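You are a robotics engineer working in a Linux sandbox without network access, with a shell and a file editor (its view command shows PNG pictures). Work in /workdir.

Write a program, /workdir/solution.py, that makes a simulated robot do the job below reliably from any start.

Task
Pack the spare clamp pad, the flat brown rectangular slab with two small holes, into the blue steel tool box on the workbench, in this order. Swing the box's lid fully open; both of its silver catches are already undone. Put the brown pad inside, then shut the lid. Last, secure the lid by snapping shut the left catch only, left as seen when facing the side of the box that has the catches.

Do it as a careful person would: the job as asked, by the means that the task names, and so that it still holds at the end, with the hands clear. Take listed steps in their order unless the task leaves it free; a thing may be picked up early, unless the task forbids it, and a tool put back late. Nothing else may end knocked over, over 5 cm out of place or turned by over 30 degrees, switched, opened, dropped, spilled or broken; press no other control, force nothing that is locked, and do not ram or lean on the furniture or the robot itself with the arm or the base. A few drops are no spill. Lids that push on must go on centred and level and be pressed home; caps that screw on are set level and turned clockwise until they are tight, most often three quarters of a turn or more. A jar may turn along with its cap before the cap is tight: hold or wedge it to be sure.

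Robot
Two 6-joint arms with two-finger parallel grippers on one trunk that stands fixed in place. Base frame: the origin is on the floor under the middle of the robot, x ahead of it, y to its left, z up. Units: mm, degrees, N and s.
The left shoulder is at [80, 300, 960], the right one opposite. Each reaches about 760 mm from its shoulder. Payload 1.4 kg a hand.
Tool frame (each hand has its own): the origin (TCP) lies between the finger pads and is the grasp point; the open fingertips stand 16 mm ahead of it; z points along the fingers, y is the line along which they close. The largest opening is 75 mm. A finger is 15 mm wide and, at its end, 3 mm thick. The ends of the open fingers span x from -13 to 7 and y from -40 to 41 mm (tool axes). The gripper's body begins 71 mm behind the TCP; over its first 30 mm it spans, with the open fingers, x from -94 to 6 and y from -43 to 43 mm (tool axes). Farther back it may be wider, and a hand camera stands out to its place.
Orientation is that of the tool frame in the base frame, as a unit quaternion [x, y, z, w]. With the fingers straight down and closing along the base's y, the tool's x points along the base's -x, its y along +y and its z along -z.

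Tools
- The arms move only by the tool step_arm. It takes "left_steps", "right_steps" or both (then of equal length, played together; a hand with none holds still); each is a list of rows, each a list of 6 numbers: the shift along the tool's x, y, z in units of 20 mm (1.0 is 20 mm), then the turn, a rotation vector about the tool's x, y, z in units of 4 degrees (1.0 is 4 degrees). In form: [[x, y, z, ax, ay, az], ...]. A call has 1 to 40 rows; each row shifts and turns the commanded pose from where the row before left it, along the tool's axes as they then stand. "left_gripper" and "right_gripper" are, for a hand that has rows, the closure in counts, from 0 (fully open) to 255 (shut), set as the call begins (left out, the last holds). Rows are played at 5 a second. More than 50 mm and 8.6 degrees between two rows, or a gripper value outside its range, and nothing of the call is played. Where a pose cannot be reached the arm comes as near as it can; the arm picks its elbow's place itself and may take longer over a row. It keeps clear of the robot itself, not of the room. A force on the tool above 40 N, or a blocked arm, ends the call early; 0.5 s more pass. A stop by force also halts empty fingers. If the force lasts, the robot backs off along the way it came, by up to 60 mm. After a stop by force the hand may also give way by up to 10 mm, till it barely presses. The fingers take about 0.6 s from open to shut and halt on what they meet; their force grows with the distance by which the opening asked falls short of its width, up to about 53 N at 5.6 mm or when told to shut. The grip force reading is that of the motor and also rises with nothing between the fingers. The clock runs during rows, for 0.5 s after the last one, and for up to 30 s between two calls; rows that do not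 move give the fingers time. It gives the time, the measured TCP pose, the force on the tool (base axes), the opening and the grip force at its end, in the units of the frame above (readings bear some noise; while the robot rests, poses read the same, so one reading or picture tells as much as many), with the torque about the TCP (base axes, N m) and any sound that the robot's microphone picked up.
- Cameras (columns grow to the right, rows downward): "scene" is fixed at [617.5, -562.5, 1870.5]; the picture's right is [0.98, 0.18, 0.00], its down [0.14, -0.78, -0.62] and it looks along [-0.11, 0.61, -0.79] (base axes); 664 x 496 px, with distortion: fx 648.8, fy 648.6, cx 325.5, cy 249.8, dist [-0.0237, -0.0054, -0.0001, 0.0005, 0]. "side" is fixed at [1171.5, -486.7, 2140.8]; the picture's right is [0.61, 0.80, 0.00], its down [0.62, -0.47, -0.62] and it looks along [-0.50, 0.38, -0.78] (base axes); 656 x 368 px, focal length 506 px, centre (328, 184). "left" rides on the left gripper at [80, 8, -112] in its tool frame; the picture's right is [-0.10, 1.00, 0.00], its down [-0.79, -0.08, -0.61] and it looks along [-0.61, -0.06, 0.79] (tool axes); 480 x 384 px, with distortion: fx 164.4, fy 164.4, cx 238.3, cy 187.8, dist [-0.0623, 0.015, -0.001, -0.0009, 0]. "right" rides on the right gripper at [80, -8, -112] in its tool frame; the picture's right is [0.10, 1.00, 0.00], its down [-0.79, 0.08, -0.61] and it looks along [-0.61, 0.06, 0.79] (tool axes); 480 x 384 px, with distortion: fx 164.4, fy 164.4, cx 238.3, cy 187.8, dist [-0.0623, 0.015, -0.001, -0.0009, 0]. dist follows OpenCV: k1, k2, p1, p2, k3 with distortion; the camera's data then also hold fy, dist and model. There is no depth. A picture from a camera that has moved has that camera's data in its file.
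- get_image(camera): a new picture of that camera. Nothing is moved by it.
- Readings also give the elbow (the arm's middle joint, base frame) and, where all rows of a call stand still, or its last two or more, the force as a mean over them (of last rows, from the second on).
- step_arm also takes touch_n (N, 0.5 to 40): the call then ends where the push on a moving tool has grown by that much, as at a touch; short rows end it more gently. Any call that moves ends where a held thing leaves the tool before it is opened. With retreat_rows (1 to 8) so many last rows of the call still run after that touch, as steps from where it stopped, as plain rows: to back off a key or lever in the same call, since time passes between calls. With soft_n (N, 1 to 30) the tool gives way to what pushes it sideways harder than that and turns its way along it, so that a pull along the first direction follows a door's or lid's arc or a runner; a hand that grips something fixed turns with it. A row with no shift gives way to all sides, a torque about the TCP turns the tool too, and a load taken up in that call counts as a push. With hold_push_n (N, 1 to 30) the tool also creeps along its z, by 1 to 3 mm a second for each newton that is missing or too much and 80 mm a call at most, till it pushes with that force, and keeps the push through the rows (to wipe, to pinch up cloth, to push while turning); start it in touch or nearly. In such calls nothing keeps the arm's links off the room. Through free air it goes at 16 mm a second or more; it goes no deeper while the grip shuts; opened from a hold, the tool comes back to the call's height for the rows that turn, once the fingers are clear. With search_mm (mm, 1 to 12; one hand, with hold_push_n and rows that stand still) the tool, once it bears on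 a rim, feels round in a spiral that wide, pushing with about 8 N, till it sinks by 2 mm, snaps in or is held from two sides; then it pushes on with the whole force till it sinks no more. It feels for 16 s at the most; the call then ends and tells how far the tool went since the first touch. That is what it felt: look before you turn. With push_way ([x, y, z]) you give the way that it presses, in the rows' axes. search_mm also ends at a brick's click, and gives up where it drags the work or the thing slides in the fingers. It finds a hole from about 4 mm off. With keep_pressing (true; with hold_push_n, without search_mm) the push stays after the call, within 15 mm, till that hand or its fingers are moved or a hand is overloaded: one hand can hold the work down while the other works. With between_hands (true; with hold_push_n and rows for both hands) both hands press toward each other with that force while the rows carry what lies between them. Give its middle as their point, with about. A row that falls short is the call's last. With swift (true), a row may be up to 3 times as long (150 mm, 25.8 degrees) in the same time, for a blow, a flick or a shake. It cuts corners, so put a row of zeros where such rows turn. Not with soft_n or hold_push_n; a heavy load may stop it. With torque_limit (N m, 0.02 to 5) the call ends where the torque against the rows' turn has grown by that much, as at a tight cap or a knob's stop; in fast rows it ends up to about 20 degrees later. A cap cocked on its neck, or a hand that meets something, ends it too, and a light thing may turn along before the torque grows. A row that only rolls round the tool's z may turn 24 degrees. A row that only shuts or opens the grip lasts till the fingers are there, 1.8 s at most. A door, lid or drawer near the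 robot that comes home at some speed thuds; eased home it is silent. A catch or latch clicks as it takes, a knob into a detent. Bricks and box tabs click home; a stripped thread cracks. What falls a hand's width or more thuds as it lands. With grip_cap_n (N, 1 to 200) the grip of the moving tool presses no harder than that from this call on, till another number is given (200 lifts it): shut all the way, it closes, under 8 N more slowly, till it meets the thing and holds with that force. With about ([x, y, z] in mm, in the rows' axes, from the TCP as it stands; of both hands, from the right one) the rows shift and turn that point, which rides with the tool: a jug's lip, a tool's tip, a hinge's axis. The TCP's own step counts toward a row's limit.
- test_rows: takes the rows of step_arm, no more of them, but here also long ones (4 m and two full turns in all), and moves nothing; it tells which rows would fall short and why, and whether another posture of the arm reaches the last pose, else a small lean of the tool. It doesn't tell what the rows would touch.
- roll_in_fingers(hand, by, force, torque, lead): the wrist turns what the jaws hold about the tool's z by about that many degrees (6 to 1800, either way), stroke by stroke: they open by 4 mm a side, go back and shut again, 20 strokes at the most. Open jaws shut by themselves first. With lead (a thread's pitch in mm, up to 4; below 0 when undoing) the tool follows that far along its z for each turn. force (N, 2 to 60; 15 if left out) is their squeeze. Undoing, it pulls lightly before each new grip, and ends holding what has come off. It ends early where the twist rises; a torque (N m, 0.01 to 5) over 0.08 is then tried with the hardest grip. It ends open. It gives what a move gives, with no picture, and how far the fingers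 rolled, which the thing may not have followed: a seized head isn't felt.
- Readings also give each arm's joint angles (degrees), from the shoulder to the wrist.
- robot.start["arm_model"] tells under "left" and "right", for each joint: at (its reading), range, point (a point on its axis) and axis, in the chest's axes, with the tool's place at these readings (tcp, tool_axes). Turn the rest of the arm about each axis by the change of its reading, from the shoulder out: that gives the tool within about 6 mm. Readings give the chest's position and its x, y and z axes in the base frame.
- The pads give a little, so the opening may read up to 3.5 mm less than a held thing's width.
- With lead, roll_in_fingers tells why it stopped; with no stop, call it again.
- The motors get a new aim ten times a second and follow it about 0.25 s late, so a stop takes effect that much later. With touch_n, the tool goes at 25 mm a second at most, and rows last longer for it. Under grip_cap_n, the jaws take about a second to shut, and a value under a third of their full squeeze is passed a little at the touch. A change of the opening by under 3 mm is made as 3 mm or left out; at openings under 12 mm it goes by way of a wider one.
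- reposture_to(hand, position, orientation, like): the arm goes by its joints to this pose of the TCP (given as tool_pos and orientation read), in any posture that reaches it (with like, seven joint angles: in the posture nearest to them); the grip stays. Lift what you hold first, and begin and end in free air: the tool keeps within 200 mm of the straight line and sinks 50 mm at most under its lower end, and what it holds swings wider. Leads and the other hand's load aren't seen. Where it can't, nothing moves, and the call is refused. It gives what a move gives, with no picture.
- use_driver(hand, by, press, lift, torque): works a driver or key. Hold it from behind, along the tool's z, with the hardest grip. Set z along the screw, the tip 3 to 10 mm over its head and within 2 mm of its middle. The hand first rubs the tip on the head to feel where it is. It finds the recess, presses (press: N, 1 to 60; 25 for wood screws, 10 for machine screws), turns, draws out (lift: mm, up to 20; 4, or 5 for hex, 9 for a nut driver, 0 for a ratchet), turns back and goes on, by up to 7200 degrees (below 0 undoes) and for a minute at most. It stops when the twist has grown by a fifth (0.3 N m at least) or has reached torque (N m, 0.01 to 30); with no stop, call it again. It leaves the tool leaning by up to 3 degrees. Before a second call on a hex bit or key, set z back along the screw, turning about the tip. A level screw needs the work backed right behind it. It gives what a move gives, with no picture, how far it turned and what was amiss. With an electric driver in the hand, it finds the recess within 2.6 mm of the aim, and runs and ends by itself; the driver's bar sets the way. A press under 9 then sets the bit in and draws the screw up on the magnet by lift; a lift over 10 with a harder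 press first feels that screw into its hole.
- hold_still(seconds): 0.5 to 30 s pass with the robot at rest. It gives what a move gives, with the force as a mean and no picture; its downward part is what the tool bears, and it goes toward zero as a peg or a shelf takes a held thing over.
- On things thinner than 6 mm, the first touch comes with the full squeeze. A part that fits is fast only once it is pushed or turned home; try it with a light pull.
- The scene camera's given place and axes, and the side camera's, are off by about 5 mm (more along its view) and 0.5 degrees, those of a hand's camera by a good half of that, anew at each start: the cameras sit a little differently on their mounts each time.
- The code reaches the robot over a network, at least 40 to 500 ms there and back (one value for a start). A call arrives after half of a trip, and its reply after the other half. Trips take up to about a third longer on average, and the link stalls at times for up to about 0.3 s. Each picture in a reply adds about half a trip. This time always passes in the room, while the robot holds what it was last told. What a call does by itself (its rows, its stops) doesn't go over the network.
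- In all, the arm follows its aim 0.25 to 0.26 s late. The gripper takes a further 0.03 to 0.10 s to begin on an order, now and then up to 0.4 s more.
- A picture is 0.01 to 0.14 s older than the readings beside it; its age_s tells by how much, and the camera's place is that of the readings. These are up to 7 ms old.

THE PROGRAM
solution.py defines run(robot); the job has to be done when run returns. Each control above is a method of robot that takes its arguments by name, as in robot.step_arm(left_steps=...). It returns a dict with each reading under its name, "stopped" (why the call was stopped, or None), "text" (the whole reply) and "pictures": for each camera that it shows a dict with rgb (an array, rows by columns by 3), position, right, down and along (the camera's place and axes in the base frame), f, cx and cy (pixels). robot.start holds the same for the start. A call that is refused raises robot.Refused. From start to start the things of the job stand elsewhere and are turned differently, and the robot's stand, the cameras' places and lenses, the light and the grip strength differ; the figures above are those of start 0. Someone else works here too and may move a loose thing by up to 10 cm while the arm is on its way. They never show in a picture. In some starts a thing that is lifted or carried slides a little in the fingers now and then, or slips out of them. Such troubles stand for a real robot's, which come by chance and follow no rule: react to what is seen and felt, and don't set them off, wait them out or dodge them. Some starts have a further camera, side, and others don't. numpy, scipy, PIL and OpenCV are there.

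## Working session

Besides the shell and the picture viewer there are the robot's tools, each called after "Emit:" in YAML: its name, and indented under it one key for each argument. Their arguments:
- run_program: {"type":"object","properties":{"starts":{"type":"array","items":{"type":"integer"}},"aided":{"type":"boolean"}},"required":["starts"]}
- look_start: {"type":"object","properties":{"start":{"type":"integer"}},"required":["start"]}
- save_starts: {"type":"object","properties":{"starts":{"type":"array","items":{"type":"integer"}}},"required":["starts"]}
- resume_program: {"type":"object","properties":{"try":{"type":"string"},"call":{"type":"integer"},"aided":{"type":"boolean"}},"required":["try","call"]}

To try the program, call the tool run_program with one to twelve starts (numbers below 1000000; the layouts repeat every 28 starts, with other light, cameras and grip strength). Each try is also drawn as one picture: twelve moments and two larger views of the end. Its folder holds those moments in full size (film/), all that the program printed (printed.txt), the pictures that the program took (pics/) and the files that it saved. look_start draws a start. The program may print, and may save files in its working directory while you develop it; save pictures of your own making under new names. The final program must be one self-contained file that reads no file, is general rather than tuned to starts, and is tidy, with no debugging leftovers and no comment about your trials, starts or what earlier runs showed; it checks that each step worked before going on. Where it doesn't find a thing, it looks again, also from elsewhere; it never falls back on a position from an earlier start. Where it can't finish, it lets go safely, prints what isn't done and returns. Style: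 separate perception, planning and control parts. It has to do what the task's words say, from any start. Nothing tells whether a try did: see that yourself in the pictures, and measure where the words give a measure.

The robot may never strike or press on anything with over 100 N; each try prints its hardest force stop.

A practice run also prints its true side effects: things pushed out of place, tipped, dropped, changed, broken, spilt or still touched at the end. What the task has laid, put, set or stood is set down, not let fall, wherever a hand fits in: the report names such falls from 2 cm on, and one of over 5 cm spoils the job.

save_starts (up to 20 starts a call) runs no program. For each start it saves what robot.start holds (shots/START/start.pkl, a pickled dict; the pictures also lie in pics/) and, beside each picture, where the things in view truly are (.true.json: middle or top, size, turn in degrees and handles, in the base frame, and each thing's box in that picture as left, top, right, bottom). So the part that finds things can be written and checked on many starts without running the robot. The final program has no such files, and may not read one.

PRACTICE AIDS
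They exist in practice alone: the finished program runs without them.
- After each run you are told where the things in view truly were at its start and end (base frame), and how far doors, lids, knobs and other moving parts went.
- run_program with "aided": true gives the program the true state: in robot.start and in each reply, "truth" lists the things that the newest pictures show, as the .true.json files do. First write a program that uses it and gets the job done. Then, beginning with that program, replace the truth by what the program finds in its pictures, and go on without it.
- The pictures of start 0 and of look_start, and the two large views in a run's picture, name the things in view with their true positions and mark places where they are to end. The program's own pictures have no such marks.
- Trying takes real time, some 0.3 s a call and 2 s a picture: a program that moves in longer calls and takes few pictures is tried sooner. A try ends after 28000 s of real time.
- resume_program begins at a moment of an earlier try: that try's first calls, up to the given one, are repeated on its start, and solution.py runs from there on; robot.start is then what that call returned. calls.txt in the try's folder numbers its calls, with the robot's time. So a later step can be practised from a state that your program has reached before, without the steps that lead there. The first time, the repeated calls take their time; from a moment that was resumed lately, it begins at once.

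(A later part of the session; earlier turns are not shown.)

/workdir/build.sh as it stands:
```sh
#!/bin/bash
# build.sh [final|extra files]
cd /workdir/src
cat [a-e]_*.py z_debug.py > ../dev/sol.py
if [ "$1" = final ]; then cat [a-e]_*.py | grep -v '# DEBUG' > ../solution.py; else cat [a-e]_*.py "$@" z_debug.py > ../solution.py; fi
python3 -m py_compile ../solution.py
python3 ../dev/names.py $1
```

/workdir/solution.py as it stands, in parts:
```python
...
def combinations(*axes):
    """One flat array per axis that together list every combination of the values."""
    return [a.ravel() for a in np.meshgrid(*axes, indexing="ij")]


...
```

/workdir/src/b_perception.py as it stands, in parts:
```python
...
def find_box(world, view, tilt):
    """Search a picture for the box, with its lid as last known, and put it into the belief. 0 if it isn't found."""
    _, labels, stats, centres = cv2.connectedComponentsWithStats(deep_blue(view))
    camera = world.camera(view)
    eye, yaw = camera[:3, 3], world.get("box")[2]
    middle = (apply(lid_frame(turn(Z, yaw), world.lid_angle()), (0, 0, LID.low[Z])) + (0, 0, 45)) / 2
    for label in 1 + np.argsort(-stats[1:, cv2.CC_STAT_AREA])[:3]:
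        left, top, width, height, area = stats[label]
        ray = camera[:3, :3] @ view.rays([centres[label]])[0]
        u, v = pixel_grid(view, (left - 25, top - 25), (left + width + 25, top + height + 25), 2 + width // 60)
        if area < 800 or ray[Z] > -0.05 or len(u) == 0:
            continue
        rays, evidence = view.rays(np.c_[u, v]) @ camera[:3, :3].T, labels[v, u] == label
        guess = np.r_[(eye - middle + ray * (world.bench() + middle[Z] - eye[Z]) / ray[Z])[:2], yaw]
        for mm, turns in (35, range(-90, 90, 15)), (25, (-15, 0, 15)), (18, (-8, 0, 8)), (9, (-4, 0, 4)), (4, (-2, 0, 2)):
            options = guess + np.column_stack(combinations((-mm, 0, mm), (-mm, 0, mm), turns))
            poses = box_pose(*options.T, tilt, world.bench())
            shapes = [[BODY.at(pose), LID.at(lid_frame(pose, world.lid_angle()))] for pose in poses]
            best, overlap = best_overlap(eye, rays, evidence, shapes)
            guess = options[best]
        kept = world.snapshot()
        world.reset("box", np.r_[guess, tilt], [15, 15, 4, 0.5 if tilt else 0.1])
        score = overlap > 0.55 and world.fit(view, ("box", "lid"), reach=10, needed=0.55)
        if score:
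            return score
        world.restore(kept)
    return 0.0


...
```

```bash
cd /workdir && cat src/c_planning.py src/c_planning2.py
```

```text
# ======================================================================================
# Planning: clearance and ways through free air
# ======================================================================================

JOINT_MARGIN = 3.0
JOINT_LEVERS = np.array([9.0, 9, 7, 4, 3, 2])
FINGER_COUNT = len(finger_balls(0))


def other(hand):
    return "left" if hand == "right" else "right"


def rest_posture(hand):
    return Arm(hand).joints(shift(340, 400 * SIDES[hand], 1100) @ aim(0, 50))


def above(arm, tools, degrees=5.0):
    """The tools raised almost straight up by leaning the arm back at its shoulder."""
    return arm.tool(arm.joints(tools) - [0, degrees, 0, 0, 0, 0])


def bench_edge(world):
    """The bench is known to reach at least as near to the robot as the box that stands on it."""
    return BODY.at(world.box()).corners()[:, X].min()


class Room:
    """The obstacles round one arm as the belief has them; the fingers may meet those named in touching."""

    def __init__(self, world, hand, opening=None, load=None, lid_angle=None, touching=(), without=()):
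        self.arm = world.arm(hand)
        self.opening = world.opening[hand] if opening is None else opening
        self.load = world.load(hand) if load is None else load
        self.touching, self.edge = touching, bench_edge(world)
        lid_angle = world.lid_angle() if lid_angle is None else lid_angle
        box, bench = world.box(), shift(0, 0, world.bench())
        elbow, _, wrist, tool = world.arm(other(hand)).frames(world.joints[other(hand)])
        parts = {
            "bench": [BENCH.at(bench)],
            "body": [wall.at(box) for wall in WALLS] if lid_angle > 60 else [BODY.at(box)],
            "lid": [part.at(lid_frame(box, lid_angle)) for part in [LID, TAB, HANDLE] + STUDS],
            "catches": world.catch_blocks(),
            "pad": [PAD.at(world.pad())] if world.pad_anchor is not None and self.load is None else [],
            "trunk": TRUNK,
            "other arm": [GRIPPER.at(tool), HAND_CAMERA.at(tool), WRIST.at(wrist), FOREARM_BLOCK.at(elbow)]}
        self.parts = {name: blocks for name, blocks in parts.items() if name not in without}

    def gaps(self, joints):
        """For each posture, the room round the fingers and their load, and round the rest of the arm."""
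        centres, radii = arm_balls(self.arm, joints, self.opening, self.load)
        number = np.arange(len(radii))
        front = (number < FINGER_COUNT) | (number >= len(radii) - (0 if self.load is None else len(PAD_BALLS)))
        gaps = np.full(centres.shape[:-1], 200.0)
        for name, blocks in self.parts.items():
            sizes = np.where(front & (name in self.touching), -200, radii)
            for block in blocks:
                gaps = np.minimum(gaps, block.distance(centres.reshape(-1, 3)).reshape(gaps.shape) - sizes)
        return gaps[..., front].min(-1), gaps[..., radii > 10].min(-1)

    def cost(self, tools, tip_room=0.0):
        """How cramped each option is, given as a row of tool poses; infinite where it can't be done."""
        joints = self.arm.joints(tools)
        slack = joint_slack(joints).min(-1)
        cost = np.full(len(tools), np.inf)
        for chosen in np.array_split(np.flatnonzero(slack > JOINT_MARGIN), 1 + tools[..., 0, 0].size // 2000):
            if len(chosen):
                tips, arm = (gap.min(-1) for gap in self.gaps(joints[chosen]))
                cramped = 2 * ramp(arm, 25, 5) ** 2 + ramp(slack[chosen], 15, JOINT_MARGIN) ** 2
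                cost[chosen] = np.where((tips > tip_room) & (arm > 5), cramped, np.inf)
        return cost

    def _rate_routes(self, corners):
        """The cost of routes given by their corners in joint space. A load should stay over the bench."""
        shares = np.linspace(0, 1, 13)[:, None]
        legs = corners[:, :-1, None] * (1 - shares) + corners[:, 1:, None] * shares
        lengths = norm(np.diff(corners, axis=1) * JOINT_LEVERS)
        gaps = np.minimum(*self.gaps(legs))
        crowding = 6 * ramp(gaps, 45, 0) ** 2 + 20 * np.maximum(0, 4 - gaps)
        if self.load is not None:
            crowding += 10 * ramp((self.arm.tool(legs) @ self.load)[..., X, 3] - self.edge, 45, 0)
        return (lengths * (1 + crowding.mean(-1))).sum(1)

    def route(self, start, goal):
        """Postures from start to goal that keep well clear of everything, or None."""
        random = np.random.default_rng(0)
        lifts = [np.array([0, -back, fold, 0, 0, 0]) for back, fold in ((3, 0), (12, 0), (24, 0), (24, 22), (45, 35))]
        routes = np.array([[start, start + a, (start + a + goal + b) / 2, goal + b, goal] for a in lifts for b in lifts])
        needed = min(8, np.minimum(*self.gaps(np.array([start, goal]))).min() - 2)
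        for attempt in range(40):
            routes[:, 1:-1] = np.clip(routes[:, 1:-1], JOINT_LOW + 6, JOINT_HIGH - 6)
            best = routes[self._rate_routes(routes).argmin()]
            path = np.vstack([np.linspace(a, b, 40)[1:] for a, b in zip(best, best[1:])])
            least = np.minimum(*self.gaps(path)).min()
            if least > 35 or (attempt >= 8 and least > needed):
                return path
            routes = np.repeat(best[None], 16, 0)
            routes[1:, 1:-1] += (random.normal(0, 1, (15, 3, 6)) * random.choice([0, 0, 25, 70], (15, 3, 1))
                                 / JOINT_LEVERS)
        return None


def way_out(world, hand):
    """A tool pose a short way off, up or back, that leads away from what is near the hand."""
    room, tool = Room(world, hand), world.tool(hand)
    ends = np.array([above(room.arm, tool), tool @ shift(0, 0, -50), above(room.arm, tool @ shift(0, 0, -35), 4)])
    paths = room.arm.joints(np.array([[tool @ twist(share * untwist(inv(tool) @ end)) for share in (0.3, 0.6, 1)]
                                      for end in ends]))
    return ends[(np.minimum(*room.gaps(paths)).clip(max=15) + joint_slack(paths).clip(max=0)).sum(1).argmax()]


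# ======================================================================================
# Planning: where to look from, and how to work the lid and the catch
# ======================================================================================

FINGERTIP = shift(0, 0, 13)
LID_AJAR = 24.0


def cheapest(options, cost):
    return options[np.argmin(cost)] if np.isfinite(cost).any() else None


def viewpoint(world, hand, target, distance, bearing, elevation):
    """A tool pose from which the hand's camera looks at target from about that distance and direction."""
    more, aside, steeper, lean = combinations((-40, 0, 50, 100), np.arange(-60, 61, 15), (-20, -10, 0, 10),
                                              (5, 20, 35))
    yaw, pitch = bearing + aside, elevation + steeper
    tools = aim(yaw, pitch + lean)
    eyes = target - aim(yaw, pitch)[:, :3, Z] * (distance + more)[:, None]
    tools[:, :3, 3] = eyes - apply(tools, camera_mount(hand)[:3, 3])
    wish = (more / 70) ** 2 + (aside / 30) ** 2 + (steeper / 20) ** 2 + ((lean - 20) / 25) ** 2
    return cheapest(tools, Room(world, hand).cost(tools[:, None], tip_room=30) * 2 + wish)


def plan_tab_lift(world, hand):
    """The tool's orientation in the box's frame for lifting the lid with a fingertip under its tab."""
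    yaw, pitch, roll = combinations(np.arange(30, 91, 5), (-10, -5, 0, 5, 10), (-95, -85, -75, 75, 85, 95))
    options = aim(yaw, pitch, roll)
    cost = ((yaw - 65) / 40) ** 2 + (pitch / 15) ** 2 + ((np.abs(roll) - 90) / 25) ** 2
    for angle in 0, LID_AJAR:
        room = Room(world, hand, 0, lid_angle=angle, touching=["lid"], without=["other arm"])
        cost += room.cost(np.stack([under_tab(world, options, angle, away) for away in (0, 1)], 1))
    return cheapest(options, cost)


def under_tab(world, orientation, angle, away=0.0):
    """The tool with its tip under the tab of the lid at that angle; away moves it out from there."""
    tip = apply(lid_frame(np.eye(4), angle), (TAB.low[X] + 24, TAB.high[Y] - 10, TAB.low[Z] - 3))
    return world.box() @ shift(*tip.T) @ shift(-30 * away, -40 * away, 0) @ orientation @ inv(FINGERTIP)


def plan_lid_hold(world, hand):
    """The tool's pose in the lid's frame with the lid's left end loosely between the fingers."""
    radius, swing, way = combinations((120, 140, 160), np.arange(-30, 31, 10), (-90, 90))
    middle = (LID.low[Z] + LID.high[Z]) / 2
    options = shift(LID.low[X] + 10, HINGE[Y, 3] - radius, middle) @ aim(swing, 0, way)
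    cost = ((radius - 160) / 50) ** 2 + (swing / 30) ** 2
    for angle in np.linspace(LID_AJAR - 8, LID_OPEN + 3, 6):
        tools = lid_frame(world.box(), angle) @ options
        room = Room(world, hand, 40, lid_angle=angle, touching=["lid", "body"], without=["other arm"])
        cost += room.cost(np.stack([tools, tools @ shift(0, 0, -55)], 1)) / 3
    return cheapest(options, cost)


def plan_catch_push(world, hand):
    """The tool's orientation in the box's frame for pushing the left catch round with a fingertip."""
    yaw, pitch, roll = combinations(np.arange(20, 91, 5), (-10, -5, 0, 5, 10), (-100, -85, -70, 70, 85, 100))
    options = aim(yaw, pitch, roll)
    tools = np.stack([behind_catch(world, options, angle, away)
                      for angle in (CATCH_OPEN + 12, CATCH_OPEN / 2, -10) for away in (0, 1)], 1)
    room = Room(world, hand, 0, touching=["catches"], without=["other arm"])
    return cheapest(options, room.cost(tools) + ((yaw - 60) / 25) ** 2 + ((pitch + 5) / 15) ** 2
                    + ((np.abs(roll) - 90) / 40) ** 2)


def behind_catch(world, orientation, angle, away=0.0):
    """The tool with its tip behind the fin of the catch at that angle; away moves it out from there."""
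    tip = apply(catch_frame(np.eye(4), angle), (CATCH_FIN.low[X] - 3, -11, 46))
    return world.box() @ shift(*tip.T) @ shift(-20 * away, -40 * away, 0) @ orientation @ inv(FINGERTIP)


# ======================================================================================
# Planning: getting the pad into the box
# ======================================================================================

HALF_TURN = turn(Z, 180)
GENTLE_STOW = 13.0

# tool is given in the pad's frame. goal is a pad pose to relay it to, or the tool poses of a nudge in its frame.
Move = collections.namedtuple("Move", "kind hand tool goal")


def pad_grasp(pitch, along):
    """The tool in the pad's frame: fingers across its width, their tips just above what it lies on."""
    tools = aim(0, pitch)
    return shift(along, 0, PAD.low[Z] + 2.5 - apply(tools, FINGER_END)[..., Z].min(-1)) @ tools


GRASP_PITCH, GRASP_ALONG = combinations((43, 50, 60, 75, 90, 105, 116), (-42, -22, 0, 22, 40))
GRASPS = pad_grasp(GRASP_PITCH, GRASP_ALONG)


def heading(pose):
    return np.degrees(np.arctan2(pose[Y, X], pose[X, X]))


def squared_up(load):
    """The pad's pose in the tool frame once the closing fingers have centred it."""
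    along = load[:3, X] * [1, 0, 1] / norm(load[:3, X] * [1, 0, 1])
    across = np.array([0, np.sign(load[Y, Y]), 0])
    return make_pose(Rotation.from_matrix(np.column_stack([along, across, np.cross(along, across)])),
                     load[:3, 3] * [1, 0, 1])


def in_box(world, pad):
    return INSIDE.at(world.box()).distance(pad[:3, 3]) == 0


def laid_flat(world, pad):
    """The pose that the pad takes when it is let go just above the bench or the box's floor."""
    height = world.bench() + PAD.high[Z] + FLOOR_HEIGHT * in_box(world, pad)
    return shift(*pad[:2, 3], height) @ turn(Z, heading(pad))


def gap_under(world, pad):
    """How far the pad's lowest corner is above the bench or the box's floor."""
    return PAD.at(pad).corners()[:, Z].min() - apply(laid_flat(world, pad), PAD.low)[Z]


def pad_overlap(world, pads):
    """How far the pad reaches under the box; negative where it lies clear of it."""
    corners = apply(inv(world.box()) @ pads, PAD.corners())
    return np.minimum.reduce([corners[..., Y].max(-1) - BODY.low[Y], BODY.high[Y] - corners[..., Y].min(-1),
                              corners[..., X].max(-1) - BODY.low[X], BODY.high[X] - corners[..., X].min(-1)])


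def pad_is_pinned(world):
    """Whether the box's front is propped up on the pad."""
    return world.box_is_propped() and pad_overlap(world, world.pad()) > -5


def plan_stowing(world, hand, load):
    """The tool pose for laying the held pad on the box's floor as flat as the arm allows, and its cost.

    The cost is how far the pad's middle then has left to sink, plus penalties for a cramped arm.
    """
    room, random = Room(world, hand, FULL_OPENING, load, without=["other arm", "trunk"]), np.random.default_rng(0)
    low, high = np.array([-150, -50, -180, -35, -35]), np.array([150, 50, 180, 35, 35])

    def rate(options, checked):
        x, y, yaw, pitch, roll = options.T
        pads = turn(Z, yaw) @ turn(Y, pitch) @ turn(X, roll)
        extent = np.abs(pads[:, :3, :3]) @ PAD.high
        tools = world.box() @ shift(x, y, FLOOR_HEIGHT + extent[:, Z]) @ pads @ inv(load)
        joints = room.arm.joints(tools)
        wall_gap = (INSIDE.high[:2] - np.abs(options[:, :2]) - extent[:, :2]).min(1)
        cost = (extent[:, Z] - PAD.high[Z] + 6 * np.maximum(0, 5 - joint_slack(joints))
                + 0.08 * np.maximum(0, 20 - wall_gap) ** 2)
        best = np.argsort(cost)[:checked]
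        tips, arm = room.gaps(joints[best])
        cost = cost[best] + 5 * np.maximum(0, -tips) + 0.03 * np.maximum(0, 22 - arm) ** 2 + 5 * np.maximum(0, 7 - arm)
        return options[best[np.argsort(cost)]], tools[best[cost.argmin()]], cost.min()

    options = random.uniform(low, high, (20000, 5))
    options[:, 3:] *= random.uniform(0, 1, (len(options), 1))
    options, tool, cost = rate(options, 1000)
    for spread in 0.8 ** np.arange(10):
        children = np.repeat(options[:20], 12, 0) + spread * random.normal(0, (12, 8, 10, 5, 5), (20 * 12, 5))
        options, tool, cost = rate(np.vstack([options[:20], np.clip(children, low, high)]), 200)
    return tool, cost


class PadPlanner:
    """Chooses the next move that brings the pad nearer to lying in the box.

    Only a low, outstretched grasp reaches the box's floor, and often only with one of the hands.
    So the pad may first have to be relaid where that hand can take it, or nudged till any hand can.
    """

    def __init__(self, world, clutter):
        self.world, self.clutter = world, clutter
        costs = {hand: np.full(len(GRASPS), np.inf) for hand in SIDES}
        for hand, grasp in itertools.product(SIDES, np.flatnonzero(GRASP_PITCH <= 50)):
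            costs[hand][grasp] = plan_stowing(world, hand, inv(GRASPS[grasp]))[1]
        self.allowed_cost = max(GENTLE_STOW, min(cost.min() for cost in costs.values()) + 5)
        self.stow_costs = {hand: np.where(cost < self.allowed_cost, cost / 3, np.inf) for hand, cost in costs.items()}
        trace("stow costs", *[costs[hand][:10].round() for hand in SIDES])  # DEBUG

    def _final_costs(self, pads):
        return np.min([(self._grasp_costs(hand, pads) + self.stow_costs[hand]).min((-1, -2)) for hand in SIDES], 0)

    def _grasp_costs(self, hand, pads):
        """The cost of each grasp (last axis) on a pad at each pose, as given and turned end for end."""
        tools = np.stack([pads, pads @ HALF_TURN], -3)[..., None, :, :] @ GRASPS
        room = Room(self.world, hand, FULL_OPENING, without=["pad", "other arm"])
        return room.cost(tools.reshape(-1, 1, 4, 4)).reshape(tools.shape[:-2]) + (GRASP_ALONG / 45) ** 2

    def _spots(self):
        """Poses in front of the box at which the pad could lie."""
        x, y, yaw = combinations(np.arange(-145, 146, 22), np.arange(-335, -150, 25), np.arange(-90, 90, 15))
        spots = box_pose(*self.world.get("box")[:3], 0, self.world.bench()) @ shift(x, y, PAD.high[Z]) @ turn(Z, yaw)
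        return spots[(pad_overlap(self.world, spots) < -30) & (spots[:, X, 3] < bench_edge(self.world) + 160)]

    @staticmethod
    def _distances(a, b):
        """How far apart each pad pose of a is from each of b, counting the travel of its ends."""
        aligned = np.abs(a[:, :3, X] @ b[:, :3, X].T).clip(0, 1)
        return norm(a[:, None, :3, 3] - b[None, :, :3, 3]) + 2 * np.degrees(np.arccos(aligned))

    def next_move(self):
        """A move of the kind "stow", "relay" or "nudge", or None."""
        pad = self.world.pad()
        either_way = np.array([np.eye(4), HALF_TURN])[:, None] @ GRASPS
        here = {hand: self._grasp_costs(hand, pad) for hand in SIDES}
        hand = min(SIDES, key=lambda name: (here[name] + self.stow_costs[name]).min())
        grasp = cheapest(either_way.reshape(-1, 4, 4), (here[hand] + self.stow_costs[hand]).ravel())
        if grasp is not None:
            return Move("stow", hand, grasp, None)
        spots = self._spots()
        crowding = 12 * self.clutter.share_under(spots)
        finals = self._final_costs(spots) + crowding
        trace("spots", len(spots), np.isfinite(finals).sum())  # DEBUG
        if not np.isfinite(finals).any():
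            return None

        def remoteness(pads):
            return (self._distances(pads, spots) / 100 + finals).min(1)

        nearer = np.isfinite(finals) | (remoteness(spots) < remoteness(pad[None]) - 0.2)
        worth = np.minimum(finals, 6 + crowding + remoteness(spots)) + self._distances(pad[None], spots)[0] / 300
        moves = []
        for hand in (name for name in SIDES if np.isfinite(here[name]).any()):
            cost = here[hand][:, None, None] + self._grasp_costs(hand, spots[nearer]) + worth[nearer, None, None]
            way, spot, way_there, grasp = np.unravel_index(cost.argmin(), cost.shape)
            if np.isfinite(cost.min()):
                goal = spots[nearer][spot] @ turn(Z, 180 * (way + way_there))
                moves.append((cost.min(), Move("relay", hand, either_way[way, grasp], goal)))
        moves = moves or self._nudges(pad, remoteness)
        return min(moves, key=lambda move: move[0])[1] if moves else None

    def _pushes(self, pad):
        """Frames on the pad's sides with x pointing in, each with the pad's poses while it is pushed there.

        Pushed square to a side, the pad turns about a fixed point: a pinned corner, if it has one.
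        """
        gyration, pinned = 36.0, pad_is_pinned(self.world)
        pin = PAD.corners()[apply(inv(self.world.box()) @ pad, PAD.corners())[:, Y].argmax()] * [1, 1, 0]
        contacts = [(PAD.high[Y], side, offset) for side in (90, 270) for offset in (-48, -28, -10, 10, 28, 48)]
        contacts += [(PAD.high[X], side, offset) for side in (0, 180) for offset in (-20, -6, 6, 20)]
        for (half, side, offset), length in itertools.product(contacts, (14, 24, 38, 55, 75)):
            face = turn(Z, side) @ shift(-half, offset, 0)
            centre = pin if pinned else apply(turn(Z, side), (0, -gyration ** 2 / offset, 0))
            ahead, lever, _ = apply(inv(face), centre)
            if abs(lever) > 40:
                turns = np.sign(lever) * np.degrees(np.linspace(0, length, 4) / np.hypot(ahead, lever))
                yield face, pad @ shift(*centre) @ turn(Z, turns) @ shift(*-centre)

    def _nudges(self, pad, remoteness):
        """For each hand the best push with its shut fingertips."""
        faces, poses = map(np.array, zip(*self._pushes(pad)))
        outcomes = poses[:, -1]
        tracks = np.concatenate([pad @ faces[:, None] @ shift(-9, 0, 0), poses @ faces[:, None]], 1)
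        fine = ((pad_overlap(self.world, poses).max(1) < max(0, pad_overlap(self.world, pad) + 1))
                & (outcomes[:, X, 3] > min(pad[X, 3], bench_edge(self.world) + 35)))
        graspable = np.min([self._grasp_costs(hand, outcomes).min((-1, -2)) for hand in SIDES], 0)
        worth = np.minimum(self._final_costs(outcomes), 1 + np.minimum(graspable, 6) + remoteness(outcomes))
        worth = np.where(fine, worth + 12 * self.clutter.share_under(outcomes), np.inf)
        moves = []
        for hand in SIDES:
            tools = pushing_tools(hand, tracks)
            room = Room(self.world, hand, 0, without=["pad", "other arm"])
            cost = room.cost(tools.reshape(-1, *tools.shape[2:])[:, [0, -1]]).reshape(tools.shape[:2]) + worth
            if np.isfinite(cost).any():
                best = inv(pad) @ tools[np.unravel_index(cost.argmin(), cost.shape)]
                self.expected = {**getattr(self, "expected", {}), hand: outcomes[cost.min(0).argmin()]}  # DEBUG
                moves.append((cost.min(), Move("nudge", hand, best[0], best[1:])))
        return moves


def pushing_tools(hand, tracks):
    """For several leans of the hand, the tool poses that lead its shut fingertips along each track.

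    A track is a row of frames on the pad's side with x pointing into it.
    """
    x, y, _ = tracks[0, 0, :3, 3] - shoulder(hand)[:3, 3]
    leans = [(aside, pitch, 0) for aside in (-35, 0, 35) for pitch in (50, 62, 75)] + [(0, 35, -80), (0, 35, 80)]
    options = []
    for aside, pitch, roll in leans:
        lean = aim(np.degrees(np.arctan2(y, x)) + aside, pitch, roll)
        outline = apply(lean, SHUT_FINGERTIPS)
        bottom = outline[:, Z].min()
        outline = outline[outline[:, Z] < bottom + 14] * [1, 1, 0]
        leading = outline[(tracks[..., :3, X] @ outline.T).argmax(-1)]
        places = tracks[..., :3, 3] - leading + [0, 0, PAD.low[Z] + 4 - bottom]
        options.append(shift(*np.moveaxis(places, -1, 0)) @ lean)
    return np.array(options)
```

```bash
cd /workdir && cat src/d_control.py
```

```text
# ======================================================================================
# Control: the robot's arms and cameras
# ======================================================================================

ROW_UNITS = np.array([20, 20, 20, 4, 4, 4.0])
MAX_ROWS = 40
FRICTION_LAG = np.array([0.25, 0.33, 0.42, 0.35, 0.33, 0.13])


class Setback(Exception):
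    """A step didn't go as planned."""


def rows_through(tools):
    return np.array([untwist(step) for step in inv(tools[:-1]) @ tools[1:]]) / ROW_UNITS


def eased(length):
    """Marks at most 1 apart along a way of that length, closer together at its start and its end."""
    count = int(np.ceil(length)) + 3
    steps = np.minimum(1, np.minimum(np.arange(1, count + 1) / 2, (np.arange(count, 0, -1) / 4) ** 1.5))
    return np.cumsum(steps) * length / steps.sum()


class Rig:
    """Moves the arms to true poses and keeps the belief supplied with readings and pictures."""

    def __init__(self, robot):
        self.robot, self.world = robot, World()
        self.gains = {name: white_balance(picture["rgb"]) for name, picture in robot.start["pictures"].items()}
        self.fixed_cameras = [name for name in ("scene", "side") if name in self.gains]
        self.lead = {hand: np.zeros(6) for hand in SIDES}
        self.strain = {hand: np.zeros(6) for hand in SIDES}
        self._note(robot.start)

    def _note(self, reply):
        self.reply = reply
        for hand in SIDES:
            read = make_pose(Rotation.from_quat(reply[hand + "_orientation"]), reply[hand + "_tool_pos"])
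            joints = Arm(hand).joints(read)
            self.strain[hand] += self.world.joints.get(hand, joints) - joints
            self.world.joints[hand] = joints
            self.world.opening[hand] = reply[hand + "_opening"]

    def push(self, hand):
        """Roughly how hard a hand bears on something, from the work stored in its joints' strain."""
        arm, joints, strain = Arm(hand), self.world.joints[hand], self.strain[hand]
        lag = norm((arm.tool(joints + strain) - arm.tool(joints))[:3, 3])
        return JOINT_STIFFNESS @ np.radians(strain) ** 2 / max(lag, 25)

    def look(self, camera):
        view = View(camera, self.robot.get_image(camera=camera)["pictures"][camera], self.gains[camera])
        self.world.hide_arms(view)
        return view

    def _step(self, hand, rows, opening=None, **options):
        if opening is not None:
            options[hand + "_gripper"] = int(round(255 * (1 - opening / FULL_OPENING)))
        try:
            self._note(self.robot.step_arm(**{hand + "_steps": rows}, **options))
        except self.robot.Refused as refusal:
            raise Setback(f"a move was refused: {refusal}") from refusal
        trace("step", hand, len(rows), self.world.tool(hand), "F", np.array(self.reply[hand + "_wrist_force"]), "open", self.world.opening[hand])  # DEBUG
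        return not (self.reply["stopped"] or any("out of reach" in key for key in self.reply))

    def grip(self, hand, opening, **options):
        self._step(hand, [[0.0] * 6] * 4, opening, **options)

    def follow(self, hand, path, pace=30.0, bearing=False, **options):
        """Play a list of postures at up to pace mm a row, leading each joint by its friction. False if cut short.

        The joints are springs, so a hand that bears on something lags its command by a strain.
        A bearing move keeps that strain and adds to it; any other move lets it fade.
        """
        arm = Arm(hand)
        path = np.vstack([self.world.joints[hand], path])
        fading = np.linspace(1, bearing, len(path))[:, None] * self.strain[hand]
        steps = rows_through(arm.tool(path + fading)) * ROW_UNITS
        spans = np.maximum(norm(steps[:, :3]) / pace, norm(steps[:, 3:]) / min(6.0, pace / 2.5))
        progress = np.r_[0, np.cumsum(spans + 1e-9)]
        stations = np.column_stack([np.interp(eased(progress[-1]), progress, column)
                                    for column in np.c_[path, fading].T])
        for batch in np.array_split(stations, -(-len(stations) // MAX_ROWS)):
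            previous, lead = self.world.joints[hand], self.lead[hand]
            aims = [previous + lead + self.strain[hand]]
            for posture, strain in batch.reshape(-1, 2, 6):
                lead, previous = np.clip(lead + 3 * (posture - previous), -FRICTION_LAG, FRICTION_LAG), posture
                aims.append(posture + lead + strain)
            played = self._step(hand, rows_through(arm.tool(np.array(aims))).tolist(), **options)
            lag = (aims[-1] - self.world.joints[hand]) * played
            trace("lag", np.round(100 * lead), np.round(100 * (lag - lead - strain)))  # DEBUG
            self.lead[hand] = lead if bearing else np.clip(lag, -FRICTION_LAG, FRICTION_LAG)
            self.strain[hand] = (lag - lead) * bearing
            if not played:
                return False
        return True

    def glide(self, hand, tools, pace=12.0, load=0.0, **options):
        """Move in straight lines through true tool poses, against a load in N. False if cut short."""
        corners = [self.world.tool(hand), *tools]
        path = self.world.arm(hand).joints(np.vstack([line(a, b) for a, b in zip(corners, corners[1:])]))
        if joint_slack(path).min() < -6:
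            raise Setback(f"a pose is out of the {hand} arm's reach")
        if load:
            way = (corners[-1] - corners[0])[:3, 3]
            path[1:] += Arm(hand).strain(path[0], load * way / norm(way)) - self.strain[hand]
        return self.follow(hand, np.clip(path, JOINT_LOW - 2, JOINT_HIGH + 2), pace, **options)

    def settle(self, hand, tool, tolerance=2.0):
        """Work the hand to a pose in free air until its readings agree with it."""
        for _ in range(3):
            if separation(self.world.tool(hand), tool) < tolerance:
                return
            if not self.glide(hand, [tool]):
                raise Setback(f"the {hand} hand was stopped")

    def push_to(self, hand, tool, stride=20.0, most_force=12.0):
        """Work the hand toward a pose against a resistance. Returns how far it stays short of it."""
        for _ in range(4 + int(2 * separation(self.world.tool(hand), tool) / stride)):
            if separation(self.world.tool(hand), tool) < 4 or self.push(hand) > most_force:
                break
            if not self.glide(hand, line(self.world.tool(hand), tool, stride, 10)[:1], 8, bearing=True):
                break
        return separation(self.world.tool(hand), tool)

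    def relax(self, hand):
        """Take the strain off a hand where it stands."""
        self.glide(hand, [self.world.tool(hand)])

    def angle_reached(self, hand, tool_at):
        """The angle for which tool_at gives the pose nearest to the hand's."""
        angles = np.arange(-40, 130, 0.25)
        return angles[norm((tool_at(angles) @ FINGERTIP - self.world.tool(hand) @ FINGERTIP)[:, :3, 3]).argmin()]

    def swing(self, hand, tool_at, goal, stride, load=0.0, most_force=14.0):
        """Move a hinged part stride by stride until it is at goal or won't give way. Returns its angle.

        load is the force expected to set it going. A hand slightly off its arc is left there,
        since correcting that against friction would shove the box.
        """
        angle = self.angle_reached(hand, tool_at)
        way, stops, under_way = np.sign(goal - angle), 0, False
        for _ in range(8 + int(2 * abs(goal - angle) / stride)):
            if way * (goal - angle) < max(1, stride / 10) or stops > 2 or self.push(hand) > most_force:
                break
            ahead = angle + way * min(stride, way * (goal - angle) + 0.5)
            aside = shift(*np.clip((self.world.tool(hand) - tool_at(angle))[:3, 3], -2.5, 2.5))
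            under_way = self.glide(hand, aside @ tool_at(np.linspace(angle, ahead, 5)[1:]), 8,
                                   0 if under_way else load, bearing=True)
            angle, stops = self.angle_reached(hand, tool_at), stops + (not under_way)
            trace("swing", angle, "strain", self.strain[hand], self.push(hand))  # DEBUG
            if separation(tool_at(angle), self.world.tool(hand)) > 25:
                break
        self.world.loosen("box", [3, 3, 1, 0])
        return angle

    def go_to_posture(self, hand, posture, opening=None):
        if joint_slack(posture) < -2:
            raise Setback(f"a pose is out of the {hand} arm's reach")
        widest = max(self.world.opening[hand], opening or 0)
        path = Room(self.world, hand, widest).route(self.world.joints[hand], posture)
        if path is None:
            raise Setback(f"the {hand} arm has no free way")
        if not self.follow(hand, path, 20 if self.world.pad_holder == hand else 30, opening=opening):
            raise Setback(f"the {hand} arm was stopped on its way")

    def go_to(self, hand, tool, opening=None):
        self.go_to_posture(hand, self.world.arm(hand).joints(tool), opening)

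    def rest(self, hand):
        if np.abs(self.world.joints[hand] - rest_posture(hand)).max() > 4:
            self.go_to_posture(hand, rest_posture(hand))

    def rest_hands(self):
        for hand in SIDES:
            if self.world.pad_holder != hand:
                self.rest(hand)

    def back_off(self, hand):
        """Ease a hand off whatever it may touch, by the way that leaves the most room."""
        if min(Room(self.world, hand).gaps(self.world.joints[hand])) < 30:
            self.relax(hand)
            self.glide(hand, [way_out(self.world, hand)])

    def back_off_hands(self):
        for hand in SIDES:
            self.back_off(hand)

    def rise(self, hand):
        """From beside the bench, first back and up, then to the rest posture."""
        arm = Arm(hand)
        back = arm.tool(self.world.joints[hand])
        back[X, 3] = min(back[X, 3], 290)
        up = shift(0, 0, max(0, 990 - back[Z, 3])) @ back
        if not self.follow(hand, [*arm.joints(np.array([back, up])), rest_posture(hand)], opening=FULL_OPENING):
            raise Setback(f"the {hand} arm was stopped on its way up")
```

```bash
cd /workdir && cat src/e_job.py
```

```text
# ======================================================================================
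# The job
# ======================================================================================

class Lookout:
    """Keeps the belief up to date, and looks from elsewhere when a picture doesn't show a thing."""

    def __init__(self, rig):
        self.rig, self.world, self.clutter = rig, rig.world, ClutterMap()

    def fixed_views(self):
        for camera in self.rig.fixed_cameras:
            yield self.rig.look(camera)

    def hand_views(self, hand, target, elevations, distance=330):
        x, y, _ = target - shoulder(hand)[:3, 3]
        for elevation in elevations:
            tool = viewpoint(self.world, hand, target, distance, np.degrees(np.arctan2(y, x)), elevation)
            if tool is not None and self.world.pad_holder != hand:
                self.rig.go_to(hand, tool, FULL_OPENING)
                yield self.rig.look(hand)

    def all_views(self, *targets, elevations=(50, 30)):
        """Pictures from the fixed cameras, with the arms out of the way, and then from each hand."""
        self.rig.rest_hands()
        yield from self.fixed_views()
        for hand in sorted(SIDES, key=lambda name: norm(targets[0] - shoulder(name)[:3, 3])):
            for target in targets:
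                yield from self.hand_views(hand, target, elevations)
            self.rig.rest_hands()

    def confirm_box(self, hand, reach=16):
        """Before a hand touches the box, refine where the two are relative to each other."""
        views = [*(self.fixed_views() if self.world.box_is_propped() else ()), self.rig.look(hand)]
        if not (refit_box(self.world, views, reach) or refit_box(self.world, list(self.fixed_views()), reach)):
            raise Setback("the box or its lid doesn't stand where it should")

    def survey(self):
        """Find the box, and let each hand learn its own errors by seeing the box from two places.

        One picture hardly tells a level box from a propped one, so a belief in each is carried along.
        """
        rig, world = self.rig, self.world
        beliefs, scores = {tilt: World().snapshot() for tilt in (0, PROPPED_TILT)}, collections.Counter()

        def weigh(trial):
            before = scores.total()
            for tilt, belief in beliefs.items():
                world.restore(belief)
                scores[tilt] += trial(tilt)
                beliefs[tilt] = world.snapshot()
            world.restore(beliefs[max(scores, key=scores.get)])
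            trace("scores", *scores.values())  # DEBUG
            return scores.total() > before

        for hand in SIDES:
            rig.rise(hand)
        for overview in map(rig.look, rig.fixed_cameras + list(SIDES)):
            if weigh(lambda tilt: find_box_either_way(world, overview, tilt)):
                break
        else:
            raise Setback("no camera shows the tool box")
        for hand in SIDES:
            sightings = 0
            for direction in None, (55, 20), (30, 35), (70, 30):
                if direction:
                    tool = viewpoint(world, hand, apply(world.box(), (-100, 0, 80)), 380,
                                     -SIDES[hand] * direction[0], direction[1])
                    if tool is None or sightings > 1:
                        continue
                    rig.go_to(hand, tool)
                view = rig.look(hand)
                sightings += weigh(lambda _: calibrate_hand(world, view, 16 if sightings else 26))
            if not sightings:
                raise Setback(f"the {hand} hand's camera doesn't show the tool box")
        self.clutter.add(world, overview)
        find_pad(world, overview, world.box()[:3, 3], 520)

    def check_lid(self):
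        """Measure the box's place and the lid's angle afresh."""
        for view in self.all_views(apply(self.world.box(), (-100, 0, 125)), elevations=(20, 40)):
            if track_box(self.world, view):
                self.clutter.add(self.world, view)
                return self.world.lid_angle()
        raise Setback("no camera shows the lid")

    def spot_pad(self, view):
        """Whether a picture shows the pad where it was, anywhere else on the bench, or in the box."""
        world, centre = self.world, self.world.box()[:3, 3]
        if world.pad_anchor is not None:
            world.loosen("pad", [3, 3, 0, 0, 0, 2])
            if world.fit(view, ("pad",), reach=10 if view.camera in SIDES else 4, needed=0.65):
                return True
        return find_pad(world, view, centre, 520) or find_pad(world, view, centre, 220, FLOOR_HEIGHT)

    def locate_pad(self):
        box = self.world.box()
        places = [apply(box, place) for place in ((-110, -230, 0), (-60, 0, 0), (0, -350, 0))]
        if not any(map(self.spot_pad, itertools.chain(self.fixed_views(), self.all_views(*places)))):
            raise Setback("no camera shows the pad")

    def check_catch(self, views):
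        """The left catch's angle in the first of the pictures that shows it."""
        for view in views:
            angle = measure_catch(self.world, view, self.world.box()) if self.world.fit(view, ("box", "lid")) else None
            if angle is not None:
                self.world.catch = max(angle, 0)
                return angle
        raise Setback("no camera shows the left catch")


class BoxWork:
    """Works the lid and the catch.

    Near shut, the hand in front of the box carries the lid on a fingertip under its tab.
    Farther open, the other hand leads it with the lid's end lying loosely between its fingers.
    """

    BACK = shift(0, 0, -55)
    WIDE, LOOSE = 58, 39

    def __init__(self, rig, lookout):
        self.rig, self.world, self.lookout = rig, rig.world, lookout
        self.front = self.rear = self.tab_orientation = self.hold = None

    def _plan(self):
        self.front, self.rear = sorted(SIDES, key=lambda hand: (inv(self.world.box()) @ shoulder(hand))[Y, 3])
        self.tab_orientation = plan_tab_lift(self.world, self.front)
        self.hold = plan_lid_hold(self.world, self.rear)
        if self.tab_orientation is None or self.hold is None:
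            raise Setback("the lid is out of reach")

    def _under_tab(self, angle, away=0.0):
        return under_tab(self.world, self.tab_orientation, angle, away)

    def _holding(self, angle):
        return lid_frame(self.world.box(), angle) @ self.hold

    def _reach_past_tab(self, offset):
        """Bring the fingertip in above or below the tab, by so many degrees of the lid's swing."""
        self.rig.go_to(self.front, self._under_tab(self.world.lid_angle() + offset, 1), 0)
        self.lookout.confirm_box(self.front, 10)
        for away in 1, 0:
            self.rig.settle(self.front, self._under_tab(self.world.lid_angle() + offset, away))

    def _leave_tab(self, angle):
        self.rig.glide(self.front, [self._under_tab(angle)])
        self.rig.glide(self.front, [self._under_tab(angle, 1)])

    def _lower_tab(self):
        self.rig.swing(self.front, self._under_tab, 6, 6)
        self.rig.glide(self.front, [self._under_tab(-4)], pace=1)
        self.rig.glide(self.front, [self._under_tab(-4, 1)])
        self.world.reset("lid", 0, [1])

    def _take_lid(self):
        rig, world, hand = self.rig, self.world, self.rear
        if world.lid_angle() < LID_AJAR - 8:
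            raise Setback("the lid hasn't come up")
        rig.go_to(hand, world.lid() @ self.hold @ self.BACK, self.WIDE)
        self.lookout.confirm_box(hand)
        rig.settle(hand, world.lid() @ self.hold @ self.BACK, 3)
        rig.glide(hand, [world.lid() @ self.hold])
        if separation(world.tool(hand), world.lid() @ self.hold) > 10:
            raise Setback("the fingers didn't get round the lid")
        rig.grip(hand, self.LOOSE)

    def _leave_lid(self):
        rig, hand = self.rig, self.rear
        rig.relax(hand)
        rig.grip(hand, self.WIDE)
        rig.glide(hand, [self.world.lid() @ self.hold @ self.BACK])

    def _swing_open(self):
        rig, world = self.rig, self.world
        self._plan()
        if world.lid_angle() < LID_AJAR:
            self._reach_past_tab(-3)
            rig.swing(self.front, self._under_tab, LID_AJAR + 1, 30, load=6)
            rig.relax(self.front)
            world.reset("lid", rig.angle_reached(self.front, self._under_tab), [2])
            try:
                self._take_lid()
            except Setback:
                rig.back_off(self.rear)
                self._lower_tab()
                raise
            self._leave_tab(LID_AJAR - 12)
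        else:
            self._take_lid()
        rig.swing(self.rear, self._holding, LID_OPEN - 8, 16, load=6)
        world.reset("lid", min(LID_OPEN, rig.swing(self.rear, self._holding, LID_OPEN + 2, 4)), [2])
        self._leave_lid()

    def lid_is_open(self):
        return self.world.lid_angle() > LID_OPEN - 3

    def open_lid(self):
        if not self.lid_is_open():
            self._swing_open()
        self.lookout.check_lid()
        if not self.lid_is_open():
            raise Setback("the lid isn't fully open")

    def shut_lid(self):
        rig, world = self.rig, self.world
        self._plan()
        rig.rest(self.front)
        if world.lid_angle() > LID_AJAR:
            self._take_lid()
            world.reset("lid", rig.swing(self.rear, self._holding, LID_AJAR - 2, 16) - 2, [2])
            if world.lid_angle() > LID_AJAR:
                raise Setback("the lid doesn't come down")
            self._reach_past_tab(-3)
            rig.swing(self.front, self._under_tab, world.lid_angle() + 2, 7)
            self._leave_lid()
            self._lower_tab()
        elif world.lid_angle() > 1:
            self._reach_past_tab(8)
            rig.swing(self.front, self._under_tab, 0, 4, most_force=10)
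            self._leave_tab(10)
        if self.lookout.check_lid() > 1.5:
            raise Setback("the lid isn't shut")
        world.reset("lid", 0)

    def latch(self):
        rig, world, hand = self.rig, self.world, self.front
        orientation = plan_catch_push(world, hand)
        if orientation is None:
            raise Setback("the left catch is out of reach")

        def behind(angle, away=0.0):
            return behind_catch(world, orientation, angle, away)

        start = CATCH_OPEN + 12
        rig.go_to(hand, behind(start, 1), 0)
        self.lookout.confirm_box(hand, 10)
        rig.settle(hand, behind(start, 1))
        rig.settle(hand, behind(start))
        rig.swing(hand, behind, 12, 10, most_force=7)
        rig.swing(hand, behind, -10, 6, most_force=rig.push(hand) + 2.5)
        rig.glide(hand, [behind(15)])
        rig.glide(hand, [behind(15, 1)])
        pivot = (world.box() @ CATCH_PIVOT)[:3, 3]
        if self.lookout.check_catch(itertools.chain([rig.look(hand)], self.lookout.all_views(pivot))) > 8:
            raise Setback("the left catch hasn't snapped shut")


class PadWork:
    """Brings the pad into the open box."""

    def __init__(self, rig, lookout, box_work):
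        self.rig, self.world, self.lookout, self.box_work = rig, rig.world, lookout, box_work
        self.planner = self.planned_box = self.taken_from = None

    def stow(self):
        world = self.world
        self.put_back()
        self.lookout.locate_pad()
        for _ in range(12):
            if in_box(world, world.pad()):
                return
            if not self.box_work.lid_is_open():
                self.box_work.open_lid()
            move = self._next_move()
            trace("MOVE", move.kind, move.hand, move.tool, "pad", world.pad())  # DEBUG
            if not self._approach(move):
                continue
            if move.kind == "nudge":
                self._nudge(move)
            else:
                self._grasp(move.hand)
                if pad_is_pinned(world):
                    self._draw_out(move.hand)
                elif move.kind == "relay":
                    self._relay(move.hand, move.goal)
                else:
                    self._lay_in_box(move.hand)
        raise Setback("the pad hasn't got into the box")

    def _next_move(self):
        if self.planner is None or separation(self.planned_box, self.world.box()) > 5:
            self.planner, self.planned_box = PadPlanner(self.world, self.lookout.clutter), self.world.box()
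        move = self.planner.next_move()
        if move is None:
            raise Setback("the pad is out of reach")
        return move

    def _find_again(self, hand):
        if not self.lookout.spot_pad(self.rig.look(hand)):
            self.lookout.locate_pad()

    def _approach(self, move):
        """Come down on the pad in stages, looking each time. False if it no longer lies where it did."""
        rig, world, hand = self.rig, self.world, move.hand
        planned = world.pad()
        rig.rest(other(hand))
        rig.go_to(hand, above(world.arm(hand), planned @ move.tool, 8), 0 if move.kind == "nudge" else FULL_OPENING)
        for _ in range(2):
            hover = world.tool(hand)
            self._find_again(hand)
            if separation(planned, world.pad()) > 12 or separation(hover, world.tool(hand)) > 30:
                return False
            rig.settle(hand, above(world.arm(hand), world.pad() @ move.tool, 4), 2.5)
        rig.glide(hand, [world.pad() @ move.tool], 8)
        if separation(world.tool(hand), world.pad() @ move.tool) > 3.5:
            rig.glide(hand, [world.pad() @ move.tool], 8)
        if separation(world.tool(hand), world.pad() @ move.tool) > 9:
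            raise Setback("the fingers didn't get down beside the pad")
        return True

    def _nudge(self, move):
        rig, world, hand = self.rig, self.world, move.hand
        for tool in world.pad() @ move.goal:
            rig.push_to(hand, tool)
        rig.relax(hand)
        rig.glide(hand, [above(world.arm(hand), world.tool(hand), 9)])
        self._find_again(hand)

    def _holds_pad(self, hand):
        return abs(self.world.opening[hand] - PAD_WIDTH + 1.5) < 4

    def _grasp(self, hand):
        world = self.world
        self.rig.grip(hand, 0)
        if not self._holds_pad(hand):
            self.rig.grip(hand, FULL_OPENING)
            raise Setback("the fingers didn't close on the pad's width")
        self.taken_from = world.pad()
        world.place_pad(world.tool(hand) @ squared_up(inv(world.tool(hand)) @ world.pad()), hand, [3, 0.7, 3, 1, 3, 1])

    def _check_load(self, hand):
        """See how the pad sits in the fingers now, since it may have slid."""
        if not self._holds_pad(hand):
            raise Setback("the pad has slipped out of the fingers")
        self.world.loosen("pad", [6, 0.3, 6, 0.5, 8, 0.5])
        any(self.world.fit(self.rig.look(camera), ("pad",), reach)
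            for camera, reach in ((hand, 40), (self.rig.fixed_cameras[0], 6)))

    def _lift(self, hand):
        self.rig.glide(hand, [above(self.world.arm(hand), self.world.tool(hand), 7)])
        self._check_load(hand)

    def _lower_and_release(self, hand, tool):
        rig, world = self.rig, self.world
        rig.settle(hand, above(world.arm(hand), tool, 3), 3)
        for allowed in 2, 5, 10:
            self._check_load(hand)
            rig.glide(hand, [shift(0, 0, -4 - gap_under(world, tool @ world.load(hand))) @ tool], 6, bearing=True)
            if gap_under(world, world.pad()) < allowed:
                break
        else:
            raise Setback("the pad didn't come down")
        self._release(hand)

    def _release(self, hand):
        rig, world = self.rig, self.world
        if rig.push(hand) > 7:
            rig.relax(hand)
        trace("release", gap_under(world, world.pad()), rig.push(hand))  # DEBUG
        rig.grip(hand, FULL_OPENING)
        world.place_pad(laid_flat(world, world.pad()))
        rig.glide(hand, [above(world.arm(hand), world.tool(hand), 9)])

    def _draw_out(self, hand):
        """Slide the pad out from under the box, let go of it and see where the box has come to rest."""
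        rig, world = self.rig, self.world
        outward = -world.box()[:3, Y] * [1, 1, 0] * (pad_overlap(world, world.pad()) + 30)
        rig.push_to(hand, shift(*outward) @ world.tool(hand))
        rig.relax(hand)
        self._release(hand)
        self.lookout.check_lid()
        self.lookout.locate_pad()

    def _relay(self, hand, spot):
        world = self.world
        self._lift(hand)
        tool = spot @ inv(world.load(hand))
        self.rig.go_to(hand, above(world.arm(hand), tool, 6))
        self._lower_and_release(hand, tool)
        self._find_again(hand)

    def _carry_over_box(self, hand, degrees):
        """Bring the pad above its place on the box's floor. Returns the tool pose for laying it there."""
        world = self.world
        tool, cost = plan_stowing(world, hand, world.load(hand))
        trace("stowing", cost, inv(world.box()) @ tool @ world.load(hand))  # DEBUG
        if cost > self.planner.allowed_cost + 8:
            raise Setback("the pad sits too far askew in the fingers")
        self.rig.go_to(hand, above(world.arm(hand), tool, degrees))
        return tool

    def _lay_in_box(self, hand):
        self._lift(hand)
        self._carry_over_box(hand, 22)
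        self._check_load(hand)
        self.lookout.confirm_box(hand, 10)
        self._lower_and_release(hand, self._carry_over_box(hand, 6))
        self._find_again(hand)

    def put_back(self):
        """Lay a pad that is still held where it was taken from; forget one that is lost."""
        rig, world, hand = self.rig, self.world, self.world.pad_holder
        if hand and self._holds_pad(hand):
            tool = self.taken_from @ inv(world.load(hand))
            rig.go_to(hand, above(world.arm(hand), tool, 6))
            self._lower_and_release(hand, tool)
        world.pad_holder = None
        if hand and world.opening[hand] < PAD_WIDTH:
            world.pad_anchor = None


class Job:
    """The steps in their order, each tried anew after a setback."""

    TRIES = 5

    def __init__(self, robot):
        self.rig = Rig(robot)
        self.lookout = Lookout(self.rig)
        self.box_work = BoxWork(self.rig, self.lookout)
        self.pad_work = PadWork(self.rig, self.lookout, self.box_work)

    def _recover(self):
        """Get clear of everything, with empty hands, and see how the box stands."""
        for action in self.rig.back_off_hands, self.pad_work.put_back, self.lookout.check_lid:
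            try:
                action()
            except Setback as setback:
                print("While backing off:", setback)

    def _attempt(self, step):
        for _ in range(self.TRIES):
            try:
                step()
                return True
            except Setback as setback:
                trace("SETBACK", setback)  # DEBUG
                print("Setback:", setback)
                if step != self.lookout.survey:
                    self._recover()
        return False

    def carry_out(self):
        steps = {"find the tool box": self.lookout.survey,
                 "open the lid": self.box_work.open_lid,
                 "put the pad inside": self.pad_work.stow,
                 "shut the lid": self.box_work.shut_lid,
                 "snap the left catch": self.box_work.latch,
                 "take the hands away": self.rig.rest_hands}
        for done, (name, step) in enumerate(steps.items()):
            trace("STEP", name)  # DEBUG
            if not self._attempt(step):
                print(f"Couldn't {name}. Not done:", ", ".join(list(steps)[done:]))
                return
        print("Done.")


def run(robot):
    Job(robot).carry_out()
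```

```bash
cd /workdir && python3 - <<'EOF'
import re
def sub(path, old, new):
    s = open(path).read()
    assert s.count(old) == 1, (path, old, s.count(old))
    open(path, 'w').write(s.replace(old, new))
sub('src/e_job.py', "One picture hardly tells a level box", "One picture may not tell a level box")
sub('src/b_perception.py',
"""        for mm, turns in (35, range(-90, 90, 15)), (25, (-15, 0, 15)), (18, (-8, 0, 8)), (9, (-4, 0, 4)), (4, (-2, 0, 2)):
            options = guess + np.column_stack(combinations((-mm, 0, mm), (-mm, 0, mm), turns))
""",
"""        for mm, turns in ((35, range(-90, 90, 15)), (25, (-15, 0, 15)), (18, (-8, 0, 8)),
                          (9, (-4, 0, 4)), (4, (-2, 0, 2))):
            options = guess + np.column_stack(combinations((-mm, 0, mm), (-mm, 0, mm), turns))
""")
sub('src/c_planning.py',
"""        routes = np.array([[start, start + a, (start + a + goal + b) / 2, goal + b, goal] for a in lifts for b in lifts])
""",
"""        routes = np.array([[start, start + a, (start + a + goal + b) / 2, goal + b, goal]
                           for a in lifts for b in lifts])
""")
EOF
./build.sh final; wc solution.py; grep -n -i "trace\|debug\|start [0-9]\|earlier\|truth\|open(" solution.py; cp solution.py dev/final_a.py
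```

```text
unused ['_', 'run'] long lines []
 1927 10771 92141 solution.py
1646:    def _swing_open(self):
1667:    def lid_is_open(self):
1671:        if not self.lid_is_open():
1672:            self._swing_open()
1674:        if not self.lid_is_open():
1735:            if not self.box_work.lid_is_open():
```

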